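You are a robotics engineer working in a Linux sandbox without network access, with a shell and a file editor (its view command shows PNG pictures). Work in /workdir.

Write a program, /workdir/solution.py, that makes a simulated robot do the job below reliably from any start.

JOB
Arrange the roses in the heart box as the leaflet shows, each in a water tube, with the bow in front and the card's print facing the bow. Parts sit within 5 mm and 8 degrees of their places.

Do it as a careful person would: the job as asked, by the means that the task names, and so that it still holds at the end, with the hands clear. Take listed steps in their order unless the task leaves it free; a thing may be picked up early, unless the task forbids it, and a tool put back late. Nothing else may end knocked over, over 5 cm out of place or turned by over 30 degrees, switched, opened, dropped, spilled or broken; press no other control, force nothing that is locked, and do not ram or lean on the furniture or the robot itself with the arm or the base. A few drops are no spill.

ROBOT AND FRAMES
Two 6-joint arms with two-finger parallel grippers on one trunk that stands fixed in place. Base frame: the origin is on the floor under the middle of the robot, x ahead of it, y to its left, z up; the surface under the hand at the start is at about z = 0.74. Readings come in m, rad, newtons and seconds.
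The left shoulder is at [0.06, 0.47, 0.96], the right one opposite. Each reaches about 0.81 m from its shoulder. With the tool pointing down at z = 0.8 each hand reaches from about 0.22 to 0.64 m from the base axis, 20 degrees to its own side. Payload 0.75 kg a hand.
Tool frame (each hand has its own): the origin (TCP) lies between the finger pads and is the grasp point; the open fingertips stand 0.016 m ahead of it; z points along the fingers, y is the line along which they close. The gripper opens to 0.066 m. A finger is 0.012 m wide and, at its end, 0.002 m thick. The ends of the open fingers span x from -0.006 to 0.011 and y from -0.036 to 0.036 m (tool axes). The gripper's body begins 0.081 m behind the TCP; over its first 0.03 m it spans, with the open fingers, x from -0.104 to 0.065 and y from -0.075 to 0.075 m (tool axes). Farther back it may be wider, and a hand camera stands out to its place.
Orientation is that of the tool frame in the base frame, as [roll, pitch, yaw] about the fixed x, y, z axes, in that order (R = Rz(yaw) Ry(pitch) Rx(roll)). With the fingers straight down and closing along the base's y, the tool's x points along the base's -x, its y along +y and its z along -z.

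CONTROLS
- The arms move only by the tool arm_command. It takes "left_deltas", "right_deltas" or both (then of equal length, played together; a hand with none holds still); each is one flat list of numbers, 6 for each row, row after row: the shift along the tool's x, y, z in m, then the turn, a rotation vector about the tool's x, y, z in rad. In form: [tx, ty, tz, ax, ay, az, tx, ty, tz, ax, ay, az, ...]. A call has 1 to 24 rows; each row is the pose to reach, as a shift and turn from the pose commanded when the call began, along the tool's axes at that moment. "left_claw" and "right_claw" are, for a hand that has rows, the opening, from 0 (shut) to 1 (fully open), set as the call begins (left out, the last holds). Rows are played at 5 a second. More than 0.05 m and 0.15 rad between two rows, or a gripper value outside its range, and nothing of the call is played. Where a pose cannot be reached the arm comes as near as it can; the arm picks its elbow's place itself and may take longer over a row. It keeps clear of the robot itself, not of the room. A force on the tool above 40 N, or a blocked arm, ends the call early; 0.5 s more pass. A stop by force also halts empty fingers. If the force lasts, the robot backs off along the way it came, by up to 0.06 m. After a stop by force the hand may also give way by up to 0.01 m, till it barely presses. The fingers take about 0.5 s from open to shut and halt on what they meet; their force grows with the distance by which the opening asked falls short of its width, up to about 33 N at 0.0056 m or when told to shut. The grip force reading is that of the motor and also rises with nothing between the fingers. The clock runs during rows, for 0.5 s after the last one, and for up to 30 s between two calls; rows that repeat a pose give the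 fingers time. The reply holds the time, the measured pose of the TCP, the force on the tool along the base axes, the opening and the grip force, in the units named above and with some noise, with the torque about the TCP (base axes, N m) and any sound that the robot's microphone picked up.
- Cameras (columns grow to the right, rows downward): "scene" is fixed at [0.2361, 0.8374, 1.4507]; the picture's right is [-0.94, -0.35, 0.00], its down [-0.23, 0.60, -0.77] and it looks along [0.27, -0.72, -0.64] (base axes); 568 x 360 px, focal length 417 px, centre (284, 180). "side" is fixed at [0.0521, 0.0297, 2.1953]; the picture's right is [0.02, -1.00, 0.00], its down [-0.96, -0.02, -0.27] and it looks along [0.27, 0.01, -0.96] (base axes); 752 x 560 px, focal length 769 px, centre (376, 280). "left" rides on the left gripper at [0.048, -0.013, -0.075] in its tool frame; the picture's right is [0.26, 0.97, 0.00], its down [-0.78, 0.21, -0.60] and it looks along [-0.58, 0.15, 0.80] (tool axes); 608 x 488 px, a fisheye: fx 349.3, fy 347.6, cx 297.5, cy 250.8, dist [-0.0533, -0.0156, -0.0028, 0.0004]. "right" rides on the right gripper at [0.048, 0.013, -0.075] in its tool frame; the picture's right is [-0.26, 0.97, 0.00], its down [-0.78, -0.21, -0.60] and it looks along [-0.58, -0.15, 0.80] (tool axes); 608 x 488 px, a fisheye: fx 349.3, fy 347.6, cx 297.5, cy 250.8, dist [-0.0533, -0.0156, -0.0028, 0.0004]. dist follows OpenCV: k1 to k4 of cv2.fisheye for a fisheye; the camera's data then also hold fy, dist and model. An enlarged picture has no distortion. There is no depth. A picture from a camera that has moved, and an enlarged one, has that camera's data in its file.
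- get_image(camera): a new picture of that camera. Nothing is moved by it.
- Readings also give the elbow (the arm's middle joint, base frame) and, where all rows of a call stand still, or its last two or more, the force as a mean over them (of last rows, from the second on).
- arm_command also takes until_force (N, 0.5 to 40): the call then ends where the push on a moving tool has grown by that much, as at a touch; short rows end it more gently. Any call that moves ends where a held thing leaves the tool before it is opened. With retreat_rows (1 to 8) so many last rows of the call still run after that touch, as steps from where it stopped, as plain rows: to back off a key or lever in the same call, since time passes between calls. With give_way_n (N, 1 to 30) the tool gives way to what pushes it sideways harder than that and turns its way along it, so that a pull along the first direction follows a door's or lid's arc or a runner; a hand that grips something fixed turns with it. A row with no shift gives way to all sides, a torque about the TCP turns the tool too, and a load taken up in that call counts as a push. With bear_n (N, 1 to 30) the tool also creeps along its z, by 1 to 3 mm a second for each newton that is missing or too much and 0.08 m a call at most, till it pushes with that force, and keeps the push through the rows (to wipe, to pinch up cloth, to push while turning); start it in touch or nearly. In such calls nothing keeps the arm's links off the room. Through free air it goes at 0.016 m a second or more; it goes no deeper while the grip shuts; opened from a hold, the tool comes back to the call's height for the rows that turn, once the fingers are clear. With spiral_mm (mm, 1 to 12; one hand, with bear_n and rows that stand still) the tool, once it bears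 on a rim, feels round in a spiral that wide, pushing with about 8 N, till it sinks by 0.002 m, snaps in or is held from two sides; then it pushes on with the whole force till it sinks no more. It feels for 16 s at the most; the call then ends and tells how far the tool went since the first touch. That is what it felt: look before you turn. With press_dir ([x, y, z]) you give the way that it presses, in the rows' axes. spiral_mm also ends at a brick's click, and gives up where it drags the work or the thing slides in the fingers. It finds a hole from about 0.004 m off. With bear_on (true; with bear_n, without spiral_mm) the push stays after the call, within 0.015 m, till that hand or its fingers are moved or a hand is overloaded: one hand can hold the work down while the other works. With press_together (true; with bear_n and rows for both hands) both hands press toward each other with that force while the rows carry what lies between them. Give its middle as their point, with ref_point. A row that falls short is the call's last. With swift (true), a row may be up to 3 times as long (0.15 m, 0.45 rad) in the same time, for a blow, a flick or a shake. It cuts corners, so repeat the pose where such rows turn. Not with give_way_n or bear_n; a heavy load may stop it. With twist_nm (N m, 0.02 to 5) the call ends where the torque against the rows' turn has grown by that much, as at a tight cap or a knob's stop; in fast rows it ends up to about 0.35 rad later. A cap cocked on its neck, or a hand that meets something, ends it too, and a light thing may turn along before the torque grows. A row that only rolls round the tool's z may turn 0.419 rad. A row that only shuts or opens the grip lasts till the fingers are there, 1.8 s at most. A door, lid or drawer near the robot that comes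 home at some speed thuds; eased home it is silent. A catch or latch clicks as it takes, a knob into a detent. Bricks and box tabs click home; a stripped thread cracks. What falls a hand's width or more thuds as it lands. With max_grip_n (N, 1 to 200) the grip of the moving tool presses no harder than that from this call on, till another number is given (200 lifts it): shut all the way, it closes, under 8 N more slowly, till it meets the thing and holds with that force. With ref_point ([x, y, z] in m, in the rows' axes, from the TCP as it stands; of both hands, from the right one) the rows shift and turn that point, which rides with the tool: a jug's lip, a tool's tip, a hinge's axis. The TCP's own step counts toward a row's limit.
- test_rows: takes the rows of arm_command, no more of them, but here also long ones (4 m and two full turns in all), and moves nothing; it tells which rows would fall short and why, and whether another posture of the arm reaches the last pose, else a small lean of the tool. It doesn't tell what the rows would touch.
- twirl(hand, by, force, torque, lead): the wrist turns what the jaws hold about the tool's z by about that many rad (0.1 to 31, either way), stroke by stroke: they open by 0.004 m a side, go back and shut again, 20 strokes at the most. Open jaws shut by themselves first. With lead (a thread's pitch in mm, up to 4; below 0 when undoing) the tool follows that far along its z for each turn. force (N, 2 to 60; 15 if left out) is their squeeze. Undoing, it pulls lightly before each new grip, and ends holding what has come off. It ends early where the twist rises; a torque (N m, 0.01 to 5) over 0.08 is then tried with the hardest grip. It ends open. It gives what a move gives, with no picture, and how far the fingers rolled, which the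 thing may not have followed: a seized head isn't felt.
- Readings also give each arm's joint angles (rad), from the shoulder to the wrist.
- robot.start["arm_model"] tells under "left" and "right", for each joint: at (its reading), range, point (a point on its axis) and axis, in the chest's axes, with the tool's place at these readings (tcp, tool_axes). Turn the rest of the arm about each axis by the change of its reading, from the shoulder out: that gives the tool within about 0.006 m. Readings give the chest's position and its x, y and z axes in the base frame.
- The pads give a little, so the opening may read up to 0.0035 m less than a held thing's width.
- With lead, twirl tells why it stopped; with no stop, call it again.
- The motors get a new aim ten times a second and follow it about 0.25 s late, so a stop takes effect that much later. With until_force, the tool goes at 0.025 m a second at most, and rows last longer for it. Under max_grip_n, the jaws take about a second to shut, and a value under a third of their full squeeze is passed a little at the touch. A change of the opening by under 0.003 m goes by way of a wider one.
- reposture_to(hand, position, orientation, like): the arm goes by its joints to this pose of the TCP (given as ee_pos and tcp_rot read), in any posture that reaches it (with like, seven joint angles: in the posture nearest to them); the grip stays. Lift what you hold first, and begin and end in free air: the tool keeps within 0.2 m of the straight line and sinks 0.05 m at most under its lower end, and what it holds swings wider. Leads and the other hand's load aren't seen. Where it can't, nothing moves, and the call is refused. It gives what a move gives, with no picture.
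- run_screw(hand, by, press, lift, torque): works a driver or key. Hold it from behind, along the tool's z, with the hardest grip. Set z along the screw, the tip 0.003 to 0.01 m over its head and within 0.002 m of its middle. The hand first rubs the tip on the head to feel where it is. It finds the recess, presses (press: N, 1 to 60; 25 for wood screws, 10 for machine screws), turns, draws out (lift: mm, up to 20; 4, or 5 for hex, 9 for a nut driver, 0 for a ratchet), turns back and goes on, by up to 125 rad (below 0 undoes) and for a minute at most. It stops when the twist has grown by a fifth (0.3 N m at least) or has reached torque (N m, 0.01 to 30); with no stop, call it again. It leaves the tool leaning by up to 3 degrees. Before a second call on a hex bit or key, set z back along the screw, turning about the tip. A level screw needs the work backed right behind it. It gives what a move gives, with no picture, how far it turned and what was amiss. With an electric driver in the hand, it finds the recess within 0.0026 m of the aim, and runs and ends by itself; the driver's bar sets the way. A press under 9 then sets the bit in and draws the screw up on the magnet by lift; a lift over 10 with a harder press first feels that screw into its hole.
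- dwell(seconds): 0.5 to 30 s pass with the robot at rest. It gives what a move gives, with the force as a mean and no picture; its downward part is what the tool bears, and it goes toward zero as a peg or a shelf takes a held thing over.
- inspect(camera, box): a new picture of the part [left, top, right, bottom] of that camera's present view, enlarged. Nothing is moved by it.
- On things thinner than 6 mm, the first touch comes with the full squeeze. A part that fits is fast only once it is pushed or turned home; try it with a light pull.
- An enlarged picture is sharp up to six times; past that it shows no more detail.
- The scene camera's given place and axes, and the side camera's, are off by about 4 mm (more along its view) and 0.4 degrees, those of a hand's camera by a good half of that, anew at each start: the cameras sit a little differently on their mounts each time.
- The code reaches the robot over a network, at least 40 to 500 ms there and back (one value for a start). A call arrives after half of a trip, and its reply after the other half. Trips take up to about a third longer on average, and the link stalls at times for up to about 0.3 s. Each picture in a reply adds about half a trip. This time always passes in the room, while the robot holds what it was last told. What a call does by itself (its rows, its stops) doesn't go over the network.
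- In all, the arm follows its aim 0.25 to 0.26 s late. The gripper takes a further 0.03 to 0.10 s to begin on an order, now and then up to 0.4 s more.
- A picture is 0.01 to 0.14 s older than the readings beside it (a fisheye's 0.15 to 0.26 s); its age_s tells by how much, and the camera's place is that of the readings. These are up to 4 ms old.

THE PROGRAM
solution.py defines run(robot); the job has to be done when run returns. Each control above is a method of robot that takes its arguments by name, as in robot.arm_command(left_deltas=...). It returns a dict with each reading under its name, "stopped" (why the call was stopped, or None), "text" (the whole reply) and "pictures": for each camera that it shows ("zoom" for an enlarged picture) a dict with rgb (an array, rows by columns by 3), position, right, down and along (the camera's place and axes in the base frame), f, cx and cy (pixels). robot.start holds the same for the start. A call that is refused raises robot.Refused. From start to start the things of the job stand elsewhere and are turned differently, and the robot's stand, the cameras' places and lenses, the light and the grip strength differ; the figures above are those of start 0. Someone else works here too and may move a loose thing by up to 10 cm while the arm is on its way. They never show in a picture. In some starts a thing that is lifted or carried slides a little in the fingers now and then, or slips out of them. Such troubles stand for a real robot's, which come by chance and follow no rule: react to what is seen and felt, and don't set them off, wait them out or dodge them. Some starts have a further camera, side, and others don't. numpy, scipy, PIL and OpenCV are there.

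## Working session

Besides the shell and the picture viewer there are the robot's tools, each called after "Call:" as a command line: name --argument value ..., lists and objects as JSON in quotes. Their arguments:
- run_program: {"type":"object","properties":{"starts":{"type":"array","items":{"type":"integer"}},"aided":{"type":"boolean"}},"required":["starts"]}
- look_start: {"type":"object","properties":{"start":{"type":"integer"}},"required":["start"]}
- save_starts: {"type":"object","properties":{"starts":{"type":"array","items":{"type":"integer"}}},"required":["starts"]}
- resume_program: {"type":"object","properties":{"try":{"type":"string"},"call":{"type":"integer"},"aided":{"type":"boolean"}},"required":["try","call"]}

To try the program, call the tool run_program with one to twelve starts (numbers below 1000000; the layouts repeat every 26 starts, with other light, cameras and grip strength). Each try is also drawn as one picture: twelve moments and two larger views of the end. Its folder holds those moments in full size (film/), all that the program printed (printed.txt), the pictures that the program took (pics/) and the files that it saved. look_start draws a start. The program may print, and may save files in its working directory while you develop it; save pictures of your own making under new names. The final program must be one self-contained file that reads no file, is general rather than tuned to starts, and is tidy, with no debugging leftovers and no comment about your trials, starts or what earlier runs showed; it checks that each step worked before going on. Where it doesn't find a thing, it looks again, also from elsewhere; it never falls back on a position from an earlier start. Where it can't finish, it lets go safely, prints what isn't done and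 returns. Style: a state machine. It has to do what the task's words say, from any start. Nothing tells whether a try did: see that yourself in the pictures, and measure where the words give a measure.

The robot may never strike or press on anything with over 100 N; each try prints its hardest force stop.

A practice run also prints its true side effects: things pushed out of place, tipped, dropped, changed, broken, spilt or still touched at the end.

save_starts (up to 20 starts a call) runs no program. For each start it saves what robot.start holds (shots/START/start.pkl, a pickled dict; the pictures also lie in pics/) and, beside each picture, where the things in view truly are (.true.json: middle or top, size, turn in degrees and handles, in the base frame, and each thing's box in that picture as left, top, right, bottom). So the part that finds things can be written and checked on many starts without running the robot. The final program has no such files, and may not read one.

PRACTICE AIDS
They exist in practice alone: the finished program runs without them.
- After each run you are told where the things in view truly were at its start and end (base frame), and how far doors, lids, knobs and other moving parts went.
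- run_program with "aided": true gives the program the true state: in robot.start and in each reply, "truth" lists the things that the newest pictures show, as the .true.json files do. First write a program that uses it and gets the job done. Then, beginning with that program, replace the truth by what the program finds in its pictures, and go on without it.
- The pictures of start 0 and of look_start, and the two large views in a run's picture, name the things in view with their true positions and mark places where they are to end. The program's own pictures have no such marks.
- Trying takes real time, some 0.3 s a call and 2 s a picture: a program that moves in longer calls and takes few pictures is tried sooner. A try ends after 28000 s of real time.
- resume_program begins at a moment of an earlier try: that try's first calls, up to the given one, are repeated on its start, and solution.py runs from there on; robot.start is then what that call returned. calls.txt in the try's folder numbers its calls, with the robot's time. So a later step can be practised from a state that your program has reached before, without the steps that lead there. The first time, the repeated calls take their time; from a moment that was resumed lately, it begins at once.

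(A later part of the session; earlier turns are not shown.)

```bash
cd /workdir; cat src/c_small.py src/d_calibrate.py src/e_hand.py
```

```text
# ---------------------------------------------------------------- the parts that the fingers take

@dataclass(eq=False)
class Part:
    """A part's frame has z up its length; `edges` gives its outline from some height above its tip up."""
    name: str
    length: float  # from the origin down to the tip
    top: float  # from the origin up
    width: float  # between the fingers
    body: list = None  # convex solids, from the tip up
    edges: Callable = None
    play: tuple = None  # how far it may sit off in the fingers, in mm and degrees
    rest: tuple = None  # and how far in its place
    pinch: tuple = (0, 0, 0)  # where it is gripped
    ahead: float = 4 * MM  # and how far that lies ahead of the tool's origin
    lean: float = 15 * DEG
    force: float = 25

    @property
    def opening(self):
        return self.width + 19 * MM

    def grasp(self, turn=0.0, lean=None):
        """The tool's pose in the part's frame."""
        return tool_pose(self.pinch, turn, self.lean if lean is None else lean) @ frame((-2.5 * MM, 0, -self.ahead))

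    def ends(self, pose, hidden=0.0):
        return carry(pose, [UP * self.top, UP * (hidden - self.length)])

    def pointed_edges(self, view, pose, hidden):
        """The outline with its lower end counted several times, since only that shows a swing toward the camera."""
        outline, *others = self.edges(view, pose, hidden)
        down = unit(np.diff(view.project(self.ends(pose)), axis=0)[0])
        end = only(outline, (outline.normals @ down > 0.5) & (outline.points[:, 2] < hidden - self.length + 6 * MM))
        return [outline] + others + [end] * (len(outline.points) // (2 * len(end.points) + 1))


def slack(*sizes):
    """Three shifts in mm and three turns in degrees."""
    return np.multiply(sizes, [MM] * 3 + [DEG] * 3)


def tube_edges(view, pose, hidden):
    top = loop_edges(view, view.colour, pose, circle(9.65 * MM, 75 * MM - TUBE.length))
    return [outline_edges(view, view.green, pose, tube_solids(-UP * TUBE.length, hidden), 1.5 * MM), top]


def stalk_edges(view, pose, hidden):
    outline = outline_edges(view, view.leafy, pose, [stalk_solid(-UP * ROSE.length, hidden)], MM)
    return visible([only(outline, outline.points[:, 2] < hidden + 55 * MM - ROSE.length)], pose, [bloom_solid(-UP * ROSE.length, 3 * MM)])


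def holder_edges(view, pose, hidden):
    return [outline_edges(view, view.yellow, pose, [stick_solid(HOLDER.length, hidden), CLIP], 1.5 * MM)]


def bow_edges(view, pose, hidden):
    """The loops of a bow that stands in a hole, else its stick."""
    if hidden > 15 * MM:
        outline = outline_edges(view, view.yellow, pose, [BOW_KNOT, BOW_LOOP, BOW_LOOP * [-1, 1, 1]], MM)
        return [only(outline, abs(outline.points[:, 0]) > -2 * outline.points[:, 2])]
    outline = outline_edges(view, view.yellow, pose, [stick_solid(BOW.length, hidden)], 1.2 * MM)
    return visible([outline], pose, [BOW_CROWN * 1.05])


def card_edges(view, pose, hidden):
    outline = outline_edges(view, view.colour, pose, [CARD_SOLID], 1.5 * MM)
    return [only(outline, outline.points[:, 2] > hidden - CARD.length - MM)]


INSERT = Part("insert", 0, 40 * MM, 23 * MM, pinch=(0, 0, 33 * MM), ahead=6 * MM, force=200)
STAND = Part("card block", 0, 58 * MM, 35 * MM, pinch=(0, 0, 14 * MM), ahead=9 * MM)
TUBE = Part("tube", 69 * MM, 6 * MM, 18 * MM, tube_solids(-UP * 69 * MM), tube_edges,
            play=(0, 0.5, 2, 1.5, 4, 0), rest=(0, 1, 5, 0.5, 0, 0), ahead=3 * MM)
HOLDER = Part("card holder", 135 * MM, 10 * MM, 27 * MM, [stick_solid(135 * MM), CLIP], holder_edges,
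              play=(0, 0.5, 2, 1.5, 4, 2), rest=(0, 1, 5, 0.5, 0, 3), ahead=5 * MM)
BOW = Part("bow", 107 * MM, 3 * MM, 13 * MM, [stick_solid(107 * MM), BOW_CROWN], bow_edges,
           play=(0, 0.3, 0, 1.5, 4, 0), rest=(0, 1, 5, 0.5, 0, 3), ahead=6 * MM, lean=22 * DEG)
ROSE = Part("rose", 109 * MM, 14 * MM, 45 * MM, [stalk_solid(-UP * 109 * MM), bloom_solid(-UP * 109 * MM, 2 * MM)], stalk_edges,
            play=(0, 1.5, 0, 4, 5, 0), lean=18 * DEG, force=8)
CARD = Part("card", 25 * MM, 25 * MM, 1.3 * MM, [CARD_SOLID], card_edges,
            play=(1, 0.3, 1, 1, 3, 1), rest=(4, 0, 5, 0, 5, 3), pinch=(-12 * MM, 0, 16 * MM))


# A mouth's frame has its origin in the middle of its rim.

def socket_mouth(view, pose):
    return [loop_edges(view, -view.light, pose, circle(8 * MM, -2.5 * MM, count=40))]


def square_mouth(view, pose):
    return [loop_edges(view, view.light, pose, resample(rectangle(6.2 * MM, 6.2 * MM, 0), MM)),
            loop_edges(view, -view.light, pose, resample(rectangle(3.3 * MM, 3.3 * MM, -2 * MM), MM))]


def rack_mouth(view, pose):
    return [loop_edges(view, -view.light, pose, circle(8.5 * MM, 0, count=60))]


def cap_mouth(view, pose):
    outline = outline_edges(view, view.green, pose, tube_solids(-UP * 75 * MM, 50 * MM), 1.5 * MM)
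    return [only(outline, outline.points[:, 2] > -24 * MM), loop_edges(view, -view.light, pose, circle(3.4 * MM, -4 * MM, count=16))]


def clip_mouth(view, pose):
    """The groove between the clip's jaws."""
    jaw = np.array([[-14, 0.5, -5], [-14, 2.9, 0], [-14, 4.1, 0], [14, 4.1, 0], [14, 2.9, 0], [14, 0.5, -5]]) * MM
    groove = resample(np.vstack([jaw, jaw[::-1] * [1, -1, 1]]), MM)
    return [loop_edges(view, image, pose, groove) for image in (view.yellow, view.colour)]


# How a part goes into a mouth: how far above it is steered, how deep it is let go, how deep it comes to rest,
# how far from the middle it may seem to enter, and how far aside the tool waits, so that the part does not hide the mouth.
Seat = namedtuple("Seat", "edges hover release depth leeway aside", defaults=[(-6 * MM, 0, 0)])
SOCKET = Seat(socket_mouth, 28 * MM, 18 * MM, 37 * MM, 7 * MM)
SQUARE = Seat(square_mouth, 20 * MM, 25 * MM, 45 * MM, 7 * MM, (-9 * MM, 0, 0))
CAP = Seat(cap_mouth, 25 * MM, 57 * MM, 69 * MM, 6.5 * MM)
LEAN = 37 * DEG  # of a rose in a hole of the tube rack
RACK_HOLE = Seat(rack_mouth, 25 * MM, 19 * MM, 20 * MM, 12 * MM)
SLOT = Seat(clip_mouth, 30 * MM, 16 * MM, 16 * MM, 6 * MM, (16 * MM, 12 * MM, 0))


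def find_mouth(view, mouth, seat, screens):
    """Fits a mouth of which some solids hide a part; None if it is not there."""
    hidden = cv2.dilate(view.cover(screens), disc(4))
    fit = best_fit(lambda pose: [unhidden(edges, pose, hidden) for edges in seat.edges(view, pose)], around(mouth, 4 * MM, 3), slack(4, 4, 0, 0, 0, 0))
    return fit.pose if fit.support > 0.55 and fit.count >= 16 else None


def card_in_clip(view, card):
    """From the printed side: where the clip would have the card, and where the card is; None if either is not there."""
    face = resample(np.array([[14, -3, -20], [14, -3.5, 0], [-14, -3.5, 0], [-14, -3, -20]]) * MM, MM) + UP * (SLOT.depth - CARD.length)
    home = best_fit(lambda pose: [loop_edges(view, image, pose, face) for image in (view.yellow, view.colour)],
                    around(card, 5 * MM, 3), slack(4, 4, 2, 0, 0.5, 1))
    guesses = [home.pose @ frame((x * MM, 0, z * MM)) for z in (0, 5, 10, 15) for x in sorted(range(-20, 21, 5), key=abs)]
    fit = best_fit(lambda pose: card_edges(view, pose, 0) + [loop_edges(view, view.rosy, pose, CARD_DOT)] * 4, guesses, slack(*CARD.rest))
    return (home.pose, fit.pose) if min(home.support, fit.support) > 0.5 and shows_print(view, fit.pose) else None


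def leaning(mouth, lean=LEAN):
    """A rose at rest in a hole of the tube rack; the mouth's x lies along the diagonal in which it settles."""
    return raised(mouth @ frame((6.3 * MM, 0, 0), (0, lean, 0)), ROSE.length - 15.5 * MM / np.sin(lean))


def find_lean(view, mouth):
    """How far the rose in a hole of the tube rack leans, seen from aside; None if it is not there."""
    above = ROSE.length - 25 * MM
    fit = best_fit(lambda pivot: [edges._replace(points=edges.points + UP * above) for edges in stalk_edges(view, raised(pivot, above), 27 * MM)],
                   [mouth @ frame((6.3 * MM, 0, 0), (0, lean * DEG, 0)) for lean in (39, 47, 31, 55)], slack(0.5, 0.5, 0, 0, 6, 0))
    return np.arccos(fit.pose[2, 2]) if fit.support > 0.55 else None


def stalk_end(view, rose):
    """The pixel at which a rose's axis passes out of sight."""
    pixels = np.linspace(*view.project(carry(rose, np.outer(np.array([30, -60]) * MM - ROSE.length, UP))), 150)
    end = pixels[np.argmax(np.cumsum(sample(view.leafy, pixels) - 0.22))]
    return end + unit(pixels[0] - pixels[-1]) * 3 * MM * view.scale(ROSE.ends(rose)[1])


def tints(view, points):
    """For each colour of a rose, the share of the points that are seen to have it."""
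    pixels = view.project(points)
    pixels = pixels[sample(view.clear, pixels) > 0.9]
    if len(pixels) < 0.6 * len(points):
        return Counter()
    red, green, blue = sample(view.rgb, pixels).T + 5
    rosy = sample(view.rosy, pixels)
    return Counter(red=np.mean((rosy > 0.5) & (green < 0.42 * red)), pink=np.mean((rosy > 0.2) & (green >= 0.42 * red)),
                   white=np.mean((rosy < 0.2) & (blue > 0.72 * red) & (red > 0.85 * green)), stalk=np.mean(sample(view.leafy, pixels) > 0.25))


def patch(radius, z):
    return np.vstack([circle(radius * size, z) for size in (0.4, 0.75, 1)])


def shows_rose(view, rose, colour, hidden):
    """Whether a close picture shows a bloom of that colour there, with a stalk or other blooms below it."""
    foot = tints(view, carry(rose, np.vstack([patch(6 * MM, hidden - ROSE.length + z * MM) for z in range(0, 14, 2)])))
    return tints(view, carry(rose, patch(17 * MM, 7 * MM)))[colour] > 0.7 and (not foot or sum(foot.values()) > 0.05)


def shows_print(view, card):
    spots = np.array([[x, 0, z] for x in range(-28, 29) for z in range(-6, 16)]) * MM
    return np.mean(sample(view.rosy, view.project(carry(card, spots))) > 0.3) > 0.05
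# ---------------------------------------------------------------- calibration

def learn_camera(arm, views):
    """Takes the colour cast from the grey of the table, and the camera's seat from where it shows the fingers."""
    pixels = np.vstack([view.raw[view.clear > 0][::9] for view in views]) + 1.0
    casts = np.log(pixels.mean(1, keepdims=True) / pixels)[(pixels.min(1) > 50) & (pixels.max(1) < 245)]
    cast = np.median(casts, 0)
    for _ in range(8):
        cast = np.average(casts, 0, np.exp(-(norm(casts - cast, axis=1) / 0.05) ** 2) + 1e-9)
    arm.gains = np.exp(cast)
    stack = np.array([view.colour for view in views])
    still, view = np.dstack([stack.mean(0), stack.std(0).sum(2)]), views[0]
    shifts = sorted(product(range(-6, 7, 3), range(-6, 7, 3), range(-8, 9, 4)), key=norm)
    fit = best_fit(lambda pose: finger_edges(view, still, pose), [view.tool @ frame(np.multiply(shift, MM)) for shift in shifts],
                   slack(4, 4, 4, 0, 0, 0), 0.97, reaches=np.array([4, 3, 2, 1, 1]) * MM, behind_fingers=False)
    if fit.support < 0.85:
        raise Trouble(f"the {arm.name} camera does not show its fingers")
    arm.mount, arm.knows_fingers = inv(fit.pose) @ view.pose, True


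def learn_joints(arms, sightings):
    """Finds the joints' zero errors with which all sightings of a thing agree and put it flat on the table.

    A sighting is the thing's name, the view, and the thing's pose in the tool's frame. Gives the worst miss.
    """
    guesses = {name: level(view.tool @ local) for name, view, local in sightings}
    spread = np.tile([1.2, 0.6, 0.8, 3, 2, 3], len(arms)) * DEG
    middle = frame(UP * 40 * MM)

    def misses(state):
        for arm, zero in zip(arms, state[:len(spread)].reshape(-1, 6)):
            arm.zero = zero.copy()
        moves = dict(zip(guesses, state[len(spread):].reshape(-1, 3)))
        return np.array([twist(inv(guesses[name] @ flat(*moves[name], 0) @ middle) @ view.arm.corrected(view.read) @ local @ middle)
                         for name, view, local in sightings]) / [0.5 * MM, 0.5 * MM, 0.7 * MM, 0.4 * DEG, 0.4 * DEG, 0.2 * DEG]

    state = np.zeros(len(spread) + 3 * len(guesses))
    for loss in ("linear", "soft_l1"):
        state = least_squares(lambda state: np.r_[misses(state).ravel(), state[:len(spread)] / spread], state,
                              loss=loss, f_scale=2.0, x_scale=0.01, max_nfev=30, ftol=1e-4).x
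    return misses(state)
# ---------------------------------------------------------------- taking and seating parts

class Hand(Arm):
    """An arm that takes parts and seats them, steering by its camera."""

    CLEAR = TABLE + 0.175

    def __init__(self, robot, name):
        self.part = self.hold = self.origin = None
        self.clutter = np.zeros((0, 3))
        super().__init__(robot, name)

    @property
    def held(self):
        return self.pose @ self.hold

    def strain(self, pose, gap=Arm.SPAN):
        """How awkward a pose is; over 1 it should not be used."""
        q = self.joints(pose)
        x, _, z = carry(pose, GRIPPER).T
        room = np.minimum(np.maximum(x - DECK_FRONT, z - DECK_TOP), z - TABLE).min()
        limits = [(norm(self.wrist(pose)) - self.STRETCH) * 100, (abs(q[5]) - 2.75) * 8, (abs(q[3]) - 1.7) * 3, (0.55 - q[4]) * 4,
                  (q[4] - 2.0) * 10, (q[1] - 1.15) * 20, (20 * MM - room) * 100,
                  (8 * MM - clearance(carry(inv(pose), self.clutter), gap)) * 200]
        return np.maximum(limits, 0).sum() + 0.02 * q[5] ** 2 + 0.3 * (1 + pose[2, 2])

    def easiest_grasp(self, part, poses, turns, leans):
        """The grasp with the least strain at all the part's poses."""
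        grasps = [part.grasp(turn * DEG, lean * DEG) for turn, lean in product(turns, leans)]
        return min(grasps, key=lambda grasp: sum(self.strain(pose @ grasp, part.opening) for pose in poses))

    def easiest_turn(self, part, pose, grasp, turns):
        """The least strain with which a round part is drawn from a pose, and the turn about its axis that gives it."""
        return min((max(self.strain(raised(spun(pose, turn), rise) @ grasp, part.opening) for rise in (0, 40 * MM)) + 0.05 * abs(np.sin(turn)), turn)
                   for turn in np.multiply(turns, DEG))

    def facing(self, point):
        return flat(*point[:2], self.bearing(point), point[2])

    def note(self, reply):
        super().note(reply)
        if self.part and (self.gap < self.part.width / 2 - MM or "left the tool" in str(reply["stopped"])):
            lost, self.part, self.command = self.part, None, self.read
            raise Trouble(f"the {lost.name} left the fingers")

    def clear_of(self, *poses):
        """Poses above those that are too low to travel at."""
        floor = self.CLEAR + max(self.part.length if self.part else 0, 45 * MM)
        return [self.within_reach(at_height(pose, floor)) for pose in poses if pose[2, 3] < floor - 3 * MM]

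    def travel(self, target, **options):
        """Goes up, across above everything on the table, and down to the target."""
        self.move(*self.clear_of(self.pose, target), self.within_reach(target), **options)

    def park(self):
        """Rests at its own side, with the middle of the table in the camera's view."""
        side = np.sign(self.shoulder[1])
        place = tool_pose((0.38, 0.38 * side, 1.06), -70 * DEG * side, 47 * DEG)
        if norm((self.pose - place)[:3, 3]) > 0.04:
            self.travel(place)

    def withdraw(self):
        """Rises from wherever a step broke off; empty fingers open first."""
        if not self.part:
            self.grip(self.gap + 12 * MM)
        elif self.clear_of(self.pose):
            self.move(self.within_reach(raised(self.held, 30 * MM) @ inv(self.hold)), speed=0.06, free=False)
        for pose in self.clear_of(self.pose):
            self.move(pose, speed=0.08, free=False)
        self.regain()

    def standoff(self, distance):
        """The tool's pose about a point that the camera sees between the open fingers, or clear of what they hold."""
        seat = self.given_mount[:3, 3]
        return frame(-seat - distance * unit(np.array([45 if self.part else 15, 0, 15]) * MM - seat))

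    def vantage(self, point, distance, turn=0.0, tilt=0.0):
        poses = [tool_pose(point, self.bearing(point) + turn, tilt + more * DEG) @ self.standoff(distance) for more in range(0, 42, 2)]
        return next((pose for pose in poses if self.reaches(pose)), poses[-1])

    def view_of(self, point, distance, turn=0.0, tilt=0.0, margin=None):
        self.travel(self.vantage(point, distance, turn, tilt), **({} if self.part else self.opening(self.SPAN)))
        return self.look([point], margin) if margin else self.look()

    def approach(self, part, pose, grasp):
        self.travel(raised(pose, 35 * MM) @ grasp, **self.opening(max(part.opening, 40 * MM)))

    def examine(self, part, pose, hidden):
        """Fits a part that stands in a hole, in a close picture."""
        view = self.look(part.ends(pose, hidden), 40 * MM)
        fit = best_fit(lambda pose: part.edges(view, pose, hidden), around(pose, 5 * MM), slack(4, 4, 0, 0.5, 0.5, part.rest[5]))
        if fit.support < 0.55:
            raise Trouble(f"the {part.name} is not where it should be")
        return fit.pose

    def misfit(self, part, home, hidden):
        """A part's pose in the frame of its place, from a close picture; None if it is not there."""
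        view = self.look(part.ends(raised(home, 10 * MM), hidden), 40 * MM)
        guesses = [home @ frame((0, side * MM, rise)) for side in (0, -4, 4) for rise in np.arange(0, hidden - 5 * MM, 5 * MM)]
        fit = best_fit(lambda pose: part.edges(view, pose, hidden - (pose - home)[2, 3]), guesses, slack(*part.rest))
        return inv(home) @ fit.pose if fit.support > 0.5 else None

    def take(self, part, pose, grasp, draw):
        """Comes down on a part, grips it and draws it out."""
        self.move(raised(pose, 22 * MM) @ grasp, pose @ grasp, speed=0.06, **self.opening(part.opening))
        self.close_on(part, pose, grasp)
        self.move(self.within_reach(raised(pose, draw) @ grasp), speed=0.06, free=False)

    def close_on(self, part, pose, grasp):
        self.settle(pose @ grasp, 1.2 * MM)
        self.grip(0, 6, max_grip_n=part.force)
        if abs(self.gap - part.width) > max(0.22 * part.width, 3 * MM):
            self.grip(part.opening)
            raise Trouble(f"the fingers missed the {part.name}")
        self.part, self.hold, self.origin = part, inv(self.pose) @ pose, pose
        self.hold[1, 3] = 0

    def bring(self, *poses, **options):
        """Moves the held part through poses; gives how far it stays short of the last, along its axis."""
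        self.move(*[pose @ inv(self.hold) for pose in poses], **options)
        return (inv(poses[-1]) @ self.held)[2, 3]

    def swings(self, widest):
        """The held part as it may have swung between the fingers."""
        across = range(-16, 17, 4) if self.part is ROSE else [0]
        turns = sorted(product(across, range(-widest, widest + 1, 3), [0]), key=lambda turn: np.hypot(2 * turn[0], turn[1]))
        return [self.held @ frame(turn=np.multiply(turn, DEG)) for turn in turns]

    def fit_held(self, view, hidden):
        return best_fit(lambda pose: self.part.pointed_edges(view, pose, hidden), self.swings(30), slack(*self.part.play))

    @property
    def sees_tip(self):
        return carry(self.hold, -UP * self.part.length)[0] < 50 * MM

    def sight(self, mouth, seat, screens):
        """Measures the held part and the mouth below it in one picture."""
        part = self.part
        view = self.look(np.vstack([carry(self.held, part.body[0]), mouth[:3, 3]]), 20 * MM)
        held = self.fit_held(view, 0)
        if held.support < 0.5:
            raise Trouble(f"the {part.name} sits wrong in the fingers")
        self.hold = inv(view.tool) @ held.pose
        screens = [carry(held.pose, solid) for solid in part.body] + [solid for solid in screens if solid[:, 2].max() > mouth[2, 3] + 5 * MM]
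        return find_mouth(view, mouth, seat, screens)

    def hover(self, mouth, seat):
        """Where the tool waits above a mouth."""
        return raised(mouth, self.part.length + seat.hover) @ inv(self.hold) @ frame(seat.aside)

    def enter(self, mouth, seat, screens=(), slant=np.eye(4)):
        """Steers the held part's tip into the mouth above which it hovers; gives the mouth as seen."""
        length, dip, sighted = self.part.length, 12 * MM, self.sees_tip
        for attempt in range(4):
            if attempt:
                self.move(*map(self.within_reach, [raised(self.held, seat.hover) @ inv(self.hold), self.hover(mouth @ slant, seat)]), speed=0.06)
            seen = self.sight(mouth, seat, screens) if sighted else mouth
            if seen is None:
                continue
            mouth, rim = seen, raised(seen @ slant, length)
            if norm(carry((self.hover(mouth @ slant, seat) - self.pose) @ self.hold, -UP * length)) > 12 * MM:
                continue
            self.bring(raised(rim, 11 * MM), raised(rim, 5 * MM), speed=0.05)
            self.settle(raised(rim, 5 * MM) @ inv(self.hold))
            if self.bring(raised(rim, -dip), speed=0.025, free=False) < 6 * MM and (not sighted or self.is_in(mouth, seat)):
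                return mouth
        raise Trouble(f"the {self.part.name} does not go in")

    def is_in(self, mouth, seat):
        """Whether the held part is seen to end in a mouth, and not beside it."""
        hidden = self.part.length + carry(inv(self.held), mouth[:3, 3])[2]
        view = self.look(self.part.ends(self.held), 30 * MM)
        pose = self.fit_held(view, hidden - 3 * MM).pose
        end = stalk_end(view, pose) if self.part is ROSE else view.project(self.part.ends(pose, hidden)[1])
        return norm(view.on_level(end, mouth[2, 3]) - mouth[:3, 3]) < seat.leeway

    def let_go(self, gap, way):
        self.part = None
        self.grip(gap, 4)
        self.move(self.within_reach(shifted(self.pose, way)), speed=0.08)

    def put_back(self):
        """Lets a held part go where it was taken."""
        self.travel(raised(self.origin, 50 * MM) @ inv(self.hold))
        self.bring(raised(self.origin, 3 * MM), speed=0.03, free=False)
        self.let_go(self.gap + 13 * MM, self.origin[:3, 2] * 50 * MM)

    def seat(self, mouth, seat, screens):
        """Puts the held part into the mouth above which it hovers, and lets go; gives the mouth as seen."""
        mouth = self.enter(mouth, seat, screens)
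        self.bring(raised(mouth, self.part.length - seat.release), speed=0.04, free=False)
        self.let_go(self.gap + 13 * MM, UP * 35 * MM)
        return mouth

    def press(self, part, home, rise):
        """Pushes a part that stands proud home with the shut fingertips."""
        down = home @ tool_pose(UP * (part.top - 4 * MM), 0, 10 * DEG) @ frame((-3.5 * MM, 0, -15 * MM))
        self.travel(shifted(down, UP * (rise + 15 * MM)), **self.opening(0))
        self.move(down, speed=0.02, free=False)
```

```bash
cd /workdir; sed -n 1,270p src/f_job.py
```

```text
# ---------------------------------------------------------------- the job

# In the leaflet's order: colour, socket, and the hand's turn that keeps its fingers off the clip and the other blooms.
BOUQUET = [("white", 0, 0), ("pink", 1, 0), ("pink", 2, 0), ("red", 3, -45), ("red", 4, 45), ("red", 5, 0), ("red", 6, 0), ("red", 7, 0)]
TUBE_ORDER = [3, 4, 5, 6, 0, 1, 2, 7]
STATIONS = [(0.36, 0.46), (0.36, 0.32), (0.26, 0.24), (0.24, 0.10), (0.40, 0.14), (0.46, 0.28), (0.30, 0.0), (0.22, 0.38), (0.42, 0.60)]
BOX_OUTLINE = heart(70.5 * MM, 0, 12 * MM)
PICKS = {HOLDER: frame(HOLDER_HOLE + UP * HOLDER.length), BOW: frame(BOW_HOLE + UP * BOW.length, -UP * 90 * DEG)}
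FOOTPRINTS = {"box": (0.115, 0.118), "tube rack": TUBE_RACK[:2], "pick block": PICK_BLOCK[:2] + (0, 12 * MM)}


@dataclass(eq=False)
class Step:
    name: str
    part: Part
    seat: Seat
    place: np.ndarray  # the mouth that the part goes into, in the box's frame
    take: Callable  # the state that fetches the part
    colour: str = None

    @property
    def home(self):
        return raised(self.place, self.part.length - self.seat.depth)


class Job:
    """A state machine: each state does one thing, checks it and gives the next state; trouble leads to `recover`."""

    def __init__(self, robot):
        self.robot, self.left, self.right = robot, Hand(robot, "left"), Hand(robot, "right")
        self.at = {}
        self.view = self.glimpse = self.spare = self.relay = self.lent = self.trouble = None
        self.stock = list(TUBE_HOLES)
        self.roses, self.done = [], []
        self.steps = [
            Step("the insert", INSERT, None, None, self.take_insert),
            *[Step(f"tube {number + 1}", TUBE, SOCKET, frame(SOCKETS[socket] + UP * SOCKET_RIM), self.take_tube)
              for number, socket in enumerate(TUBE_ORDER)],
            Step("the card holder", HOLDER, SQUARE, frame(CLEFT_SOCKET), self.take_pick),
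            *[Step(f"rose {number + 1} ({colour})", ROSE, CAP, frame(SOCKETS[socket] + UP * CAP_TOP, UP * turn * DEG), self.take_rose, colour)
              for number, (colour, socket, turn) in enumerate(BOUQUET)],
            Step("the bow", BOW, SQUARE, frame(POINT_SOCKET, -UP * 90 * DEG), self.take_pick),
            Step("the card", CARD, SLOT, frame(CLEFT_SOCKET + UP * (HOLDER.length + HOLDER.top - SQUARE.depth), -UP * 90 * DEG), self.find_card)]

    @property
    def step(self):
        return self.steps[0]

    def run(self):
        state, visits = self.survey, Counter()
        while state:
            visits[state, len(self.steps)] += 1
            try:
                state = state() if visits[state, len(self.steps)] <= 5 else self.give_up()
            except (Trouble, self.robot.Refused) as trouble:
                state, self.trouble = self.recover, trouble

    def advance(self):
        self.done.append(self.steps.pop(0))
        return self.step.take if self.steps else self.review

    def other(self, hand):
        return self.right if hand is self.left else self.left

    def use(self, hand):
        """Gives a hand the middle of the table."""
        self.other(hand).park()
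        self.note_clutter()
        return hand

    def load(self):
        """The tops of the parts that are in the box, in its frame."""
        return [carry(step.home, step.part.body[-1]) for step in self.done if step.seat]

    def note_clutter(self):
        """Tells the hands what stands about on the table, the step's own part aside."""
        if "tube rack" in self.at:
            box = self.at["box"]
            solids = [carry(box, solid) for solid in self.load() + [heart(70 * MM, BOX_RIM)]]
            solids += [carry(self.at["pick block"] @ PICKS[step.part], solid) for step in self.steps[1:] if step.part in PICKS for solid in step.part.body]
            solids += [carry(rose, ROSE.body[-1]) for rose in self.roses]
            solids += [carry(raised(self.at["card block"], CARD_MIDDLE), CARD_SOLID)] * (len(self.steps) > 1)
            self.left.clutter = self.right.clutter = np.vstack([filled(solid) for solid in solids])

    def show(self, hand):
        """Has the other hand's camera measure how a part hangs whose tip is out of the hand's own picture."""
        watcher, point = self.other(self.use(hand)), np.array([0.42, 0.1 * hand.shoulder[1], 1.03])
        hand.travel(tool_pose(point, hand.bearing(point), 20 * DEG))
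        views = [watcher.view_of(hand.part.ends(hand.held).mean(0), 0.3, tilt=30 * DEG, margin=90 * MM), hand.look()]
        fit = best_fit(lambda pose: [edges for view in views for edges in hand.part.edges(view, pose, 0)], hand.swings(60), slack(2, 0.5, 2, 3, 6, 0))
        watcher.park()
        if fit.support < 0.45:
            raise Trouble(f"the {hand.part.name} is not to be seen in the fingers")
        hand.hold = inv(hand.pose) @ fit.pose

    # ------------------------------------------------------------ looking

    def station_views(self, hand, stations):
        for x, y in stations:
            point = np.array([x, y * np.sign(hand.shoulder[1]), 1.06])
            hand.travel(tool_pose(point, hand.bearing(point) / 2), **({} if hand.part else hand.opening(hand.SPAN)))
            yield hand.look()

    def sweep(self, hand):
        views = list(self.station_views(hand, STATIONS[:5]))
        learn_camera(hand, views)
        return [view.again() for view in views]

    def search(self, hand, name, views, slack=LOOSE):
        """Looks for a thing in the given pictures, then all over this hand's side of the table."""
        fits = [recognise(view, name, slack) for view in views]
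        more = (recognise(view, name, slack) for view in self.station_views(hand, STATIONS[2:] + STATIONS[:2]))
        for fit in chain(sorted(filter(None, fits), key=lambda fit: -fit.support ** 2 * fit.count), filter(None, more)):
            if self.confirm(hand, name, level(fit.pose), slack):
                return self.at[name]
        raise Trouble(f"the {name} is not to be seen")

    def confirm(self, hand, name, place, slack=ON_TABLE, turn=0.0, shift=0.0):
        """Looks for a thing about a place, and notes where it is."""
        sight = SIGHTS[name]
        for _ in range(2):
            point = carry(place, sight.middle) + [0, shift, 0]
            self.view = hand.view_of(point, sight.distance + abs(shift), turn)
            fit = recognise(self.view, name, slack, place, self.load() if name == "box" else ())
            if not fit:
                return False
            place, shift = level(fit.pose), 0.0
            if norm(carry(place, sight.middle) - point) < 0.05:
                self.at[name] = place
                return True
        return False

    def find(self, hand, name):
        """Looks for a thing about where it last was, from one side after another, and then everywhere."""
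        if name in self.at:
            for turn, shift in ((0, 0), (20, 0.07), (-20, -0.07)):
                if self.confirm(hand, name, self.at[name], turn=turn * DEG, shift=shift):
                    return self.at[name]
        return self.search(hand, name, [], ON_TABLE)

    def find_box(self):
        """Once the insert is in, what its sockets told of the box's pose holds, unless the rim is seen elsewhere."""
        left, before = self.use(self.left), self.at["box"]
        self.glimpse = self.right.look()
        if norm(carry(self.find(left, "box") - before, BOX_OUTLINE), axis=1).max() < 12 * MM and self.done:
            self.at["box"] = before
        return self.at["box"]

    def box_has_moved(self):
        """What the resting right hand's camera tells, since it last looked."""
        before, self.glimpse = self.glimpse, self.right.look()
        return box_change(before, self.glimpse, self.at["box"]) > 0.1

    def sightings(self, hand, name, stations):
        """Sees a thing in full from several sides."""
        for nearness, turn, tilt in stations:
            view = hand.view_of(carry(self.at[name], SIGHTS[name].middle), SIGHTS[name].distance * nearness, turn * DEG, tilt * DEG)
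            fit = recognise(view, name, LOOSE)
            if fit and fit.support > 0.62:
                yield name, view.again(), inv(view.tool) @ fit.pose

    # ------------------------------------------------------------ states

    def survey(self):
        left, right = self.left, self.right
        left.regain()
        right.regain()
        right.park()
        views = self.sweep(left)
        self.search(left, "box", views)
        self.search(left, "tubes", views)
        seen = list(self.sightings(left, "tubes", [(0.9, 30, 0), (0.7, 0, 15), (0.7, -35, -5)]))
        self.search(left, "pick block", views)
        self.search(left, "insert", views)
        seen += self.sightings(left, "insert", [(0.85, -30, 0), (0.7, 30, -5), (0.7, 0, 12)])
        left.park()
        views = self.sweep(right)
        self.search(right, "rose rack", views)
        seen += self.sightings(right, "tubes", [(0.9, -30, 0), (0.7, 0, 15), (0.7, 35, -5)])
        counts = Counter((name, view.arm) for name, view, _ in seen)
        if len(counts) < 3 or min(counts.values()) < 2 or np.sqrt(np.mean(learn_joints([left, right], seen) ** 2)) > 2.5:
            raise Trouble("the pictures of the table do not agree")
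        self.at.update({name: level(view.again().tool @ local) for name, view, local in seen})
        self.search(right, "card block", [view.again() for view in views], ON_TABLE)
        self.at["tube rack"] = self.at["tubes"]
        return self.take_insert

    def take_insert(self):
        left = self.use(self.left)
        self.find(left, "pick block")
        box, insert = self.find_box(), self.find(left, "insert")
        grasp = self.use(left).easiest_grasp(INSERT, [insert, self.dipped(box, BOX_RIM)], range(-30, 31, 10), range(10, 32, 3))
        if left.strain(insert @ grasp, INSERT.opening) < 0.8:
            self.lift_insert(grasp)
            return self.lay_insert
        self.spare = self.spare_place(grasp)
        self.lift_insert(left.easiest_grasp(INSERT, [insert, self.spare], range(0, 360, 45), range(0, 41, 5)))
        return self.set_insert_down

    def spare_place(self, grasp):
        """A free place for the insert, from which it can be taken with a given grasp."""
        left, box = self.left, self.at["box"]

        def cost(place):
            return (left.strain(place @ grasp) + 100 * max(20 * MM - self.room(place, "box", "pick block"), 0)
                    + 0.1 * norm(twist(inv(place) @ self.at["insert"])) + abs(norm((place[:3, 3] - left.shoulder)[:2]) - 0.45))

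        return min((flat(box[0, 3] - x, box[1, 3] + y, yaw * DEG) for x in np.arange(-0.04, 0.21, 0.03) for y in np.arange(0.26, 0.5, 0.03)
                    for yaw in (0, -50, 50)), key=cost)

    def set_insert_down(self):
        left = self.use(self.left)
        left.travel(raised(self.spare, 10 * MM) @ inv(left.hold), speed=0.1)
        left.bring(self.spare, speed=0.03, free=False)
        left.let_go(INSERT.opening, UP * 60 * MM)
        self.at["insert"] = self.spare
        return self.take_insert

    def lift_insert(self, grasp):
        left, insert = self.left, self.at["insert"]
        left.travel(raised(insert, 60 * MM) @ grasp)
        view = left.look()
        fit = best_fit(lambda pose: insert_edges(view, pose), around(insert, 5 * MM), ON_TABLE)
        if fit.support < 0.75:
            raise Trouble("the insert is not where it was")
        left.take(INSERT, fit.pose, grasp, 0.05)
        left.move(left.within_reach(shifted(left.pose, UP * 0.12)), speed=0.12)

    def room(self, place, *names):
        """How far a heart of the box's size at some place stays from the named things."""
        outline = carry(place, BOX_OUTLINE)
        return min(np.max(abs(carry(inv(self.at[name]), outline) - SIGHTS[name].middle)[:, :2] - FOOTPRINTS[name], axis=1).min() for name in names)

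    @staticmethod
    def dipped(box, height, back=0.0, dip=12 * DEG):
        """The insert over the box's floor with its point dipped, so that the box's corner guides it in."""
        return box @ frame((back - 0.09, 0, height), (0, -dip, 0)) @ frame((0.09, 0, 0))

    def lay_insert(self):
        left, box = self.left, self.at["box"]
        above = self.dipped(box, BOX_RIM + 25 * MM, 7 * MM) @ inv(left.hold)
        left.move(left.within_reach(at_height(above, left.pose[2, 3])), left.within_reach(above), speed=0.15)
        if self.box_has_moved():
            self.find(self.use(self.right), "box")
            self.spare = self.spare_place(inv(left.hold))
            return self.set_insert_down
        view = left.look()
        fit = fit_shape(lambda pose: socket_edges(view, pose), left.held, [3 * MM] * 3 + [3 * DEG] * 3)
        left.hold = inv(view.tool) @ fit.pose
        path = [self.dipped(box, BOX_RIM + z * MM, back * MM) for z, back in ((15, 7), (-8, 7), (-10, -2), (-48, -2))]
        left.move(*[left.within_reach(pose @ inv(left.hold)) for pose in path], speed=0.035, free=False)
        if left.held[2, 3] > path[-1][2, 3] + 12 * MM:
            raise Trouble("the insert does not go into the box")
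        way = self.way_for_box()
        path = [self.dipped(pose, 32 * MM, dip=dip * DEG) @ inv(left.hold) for pose, dip in zip(way, (4, 0))]
        left.move(*map(left.within_reach, path), speed=0.07, free=False)
        self.at["box"] = way[-1]
        left.bring(raised(way[-1], BOX_FLOOR + 6 * MM), speed=0.04, free=False)
        left.let_go(INSERT.opening, UP * 60 * MM)
        return self.check_insert

    def way_for_box(self):
        """The shortest free way along the table to where the left hand reaches every socket."""
        box, shoulder = self.at["box"], self.left.shoulder
        start = np.r_[box[:2, 3], heading(box[:, 0])]

        def room(place):
            return self.room(flat(*place), "tube rack", "pick block")

        def cost(corner, goal):
```

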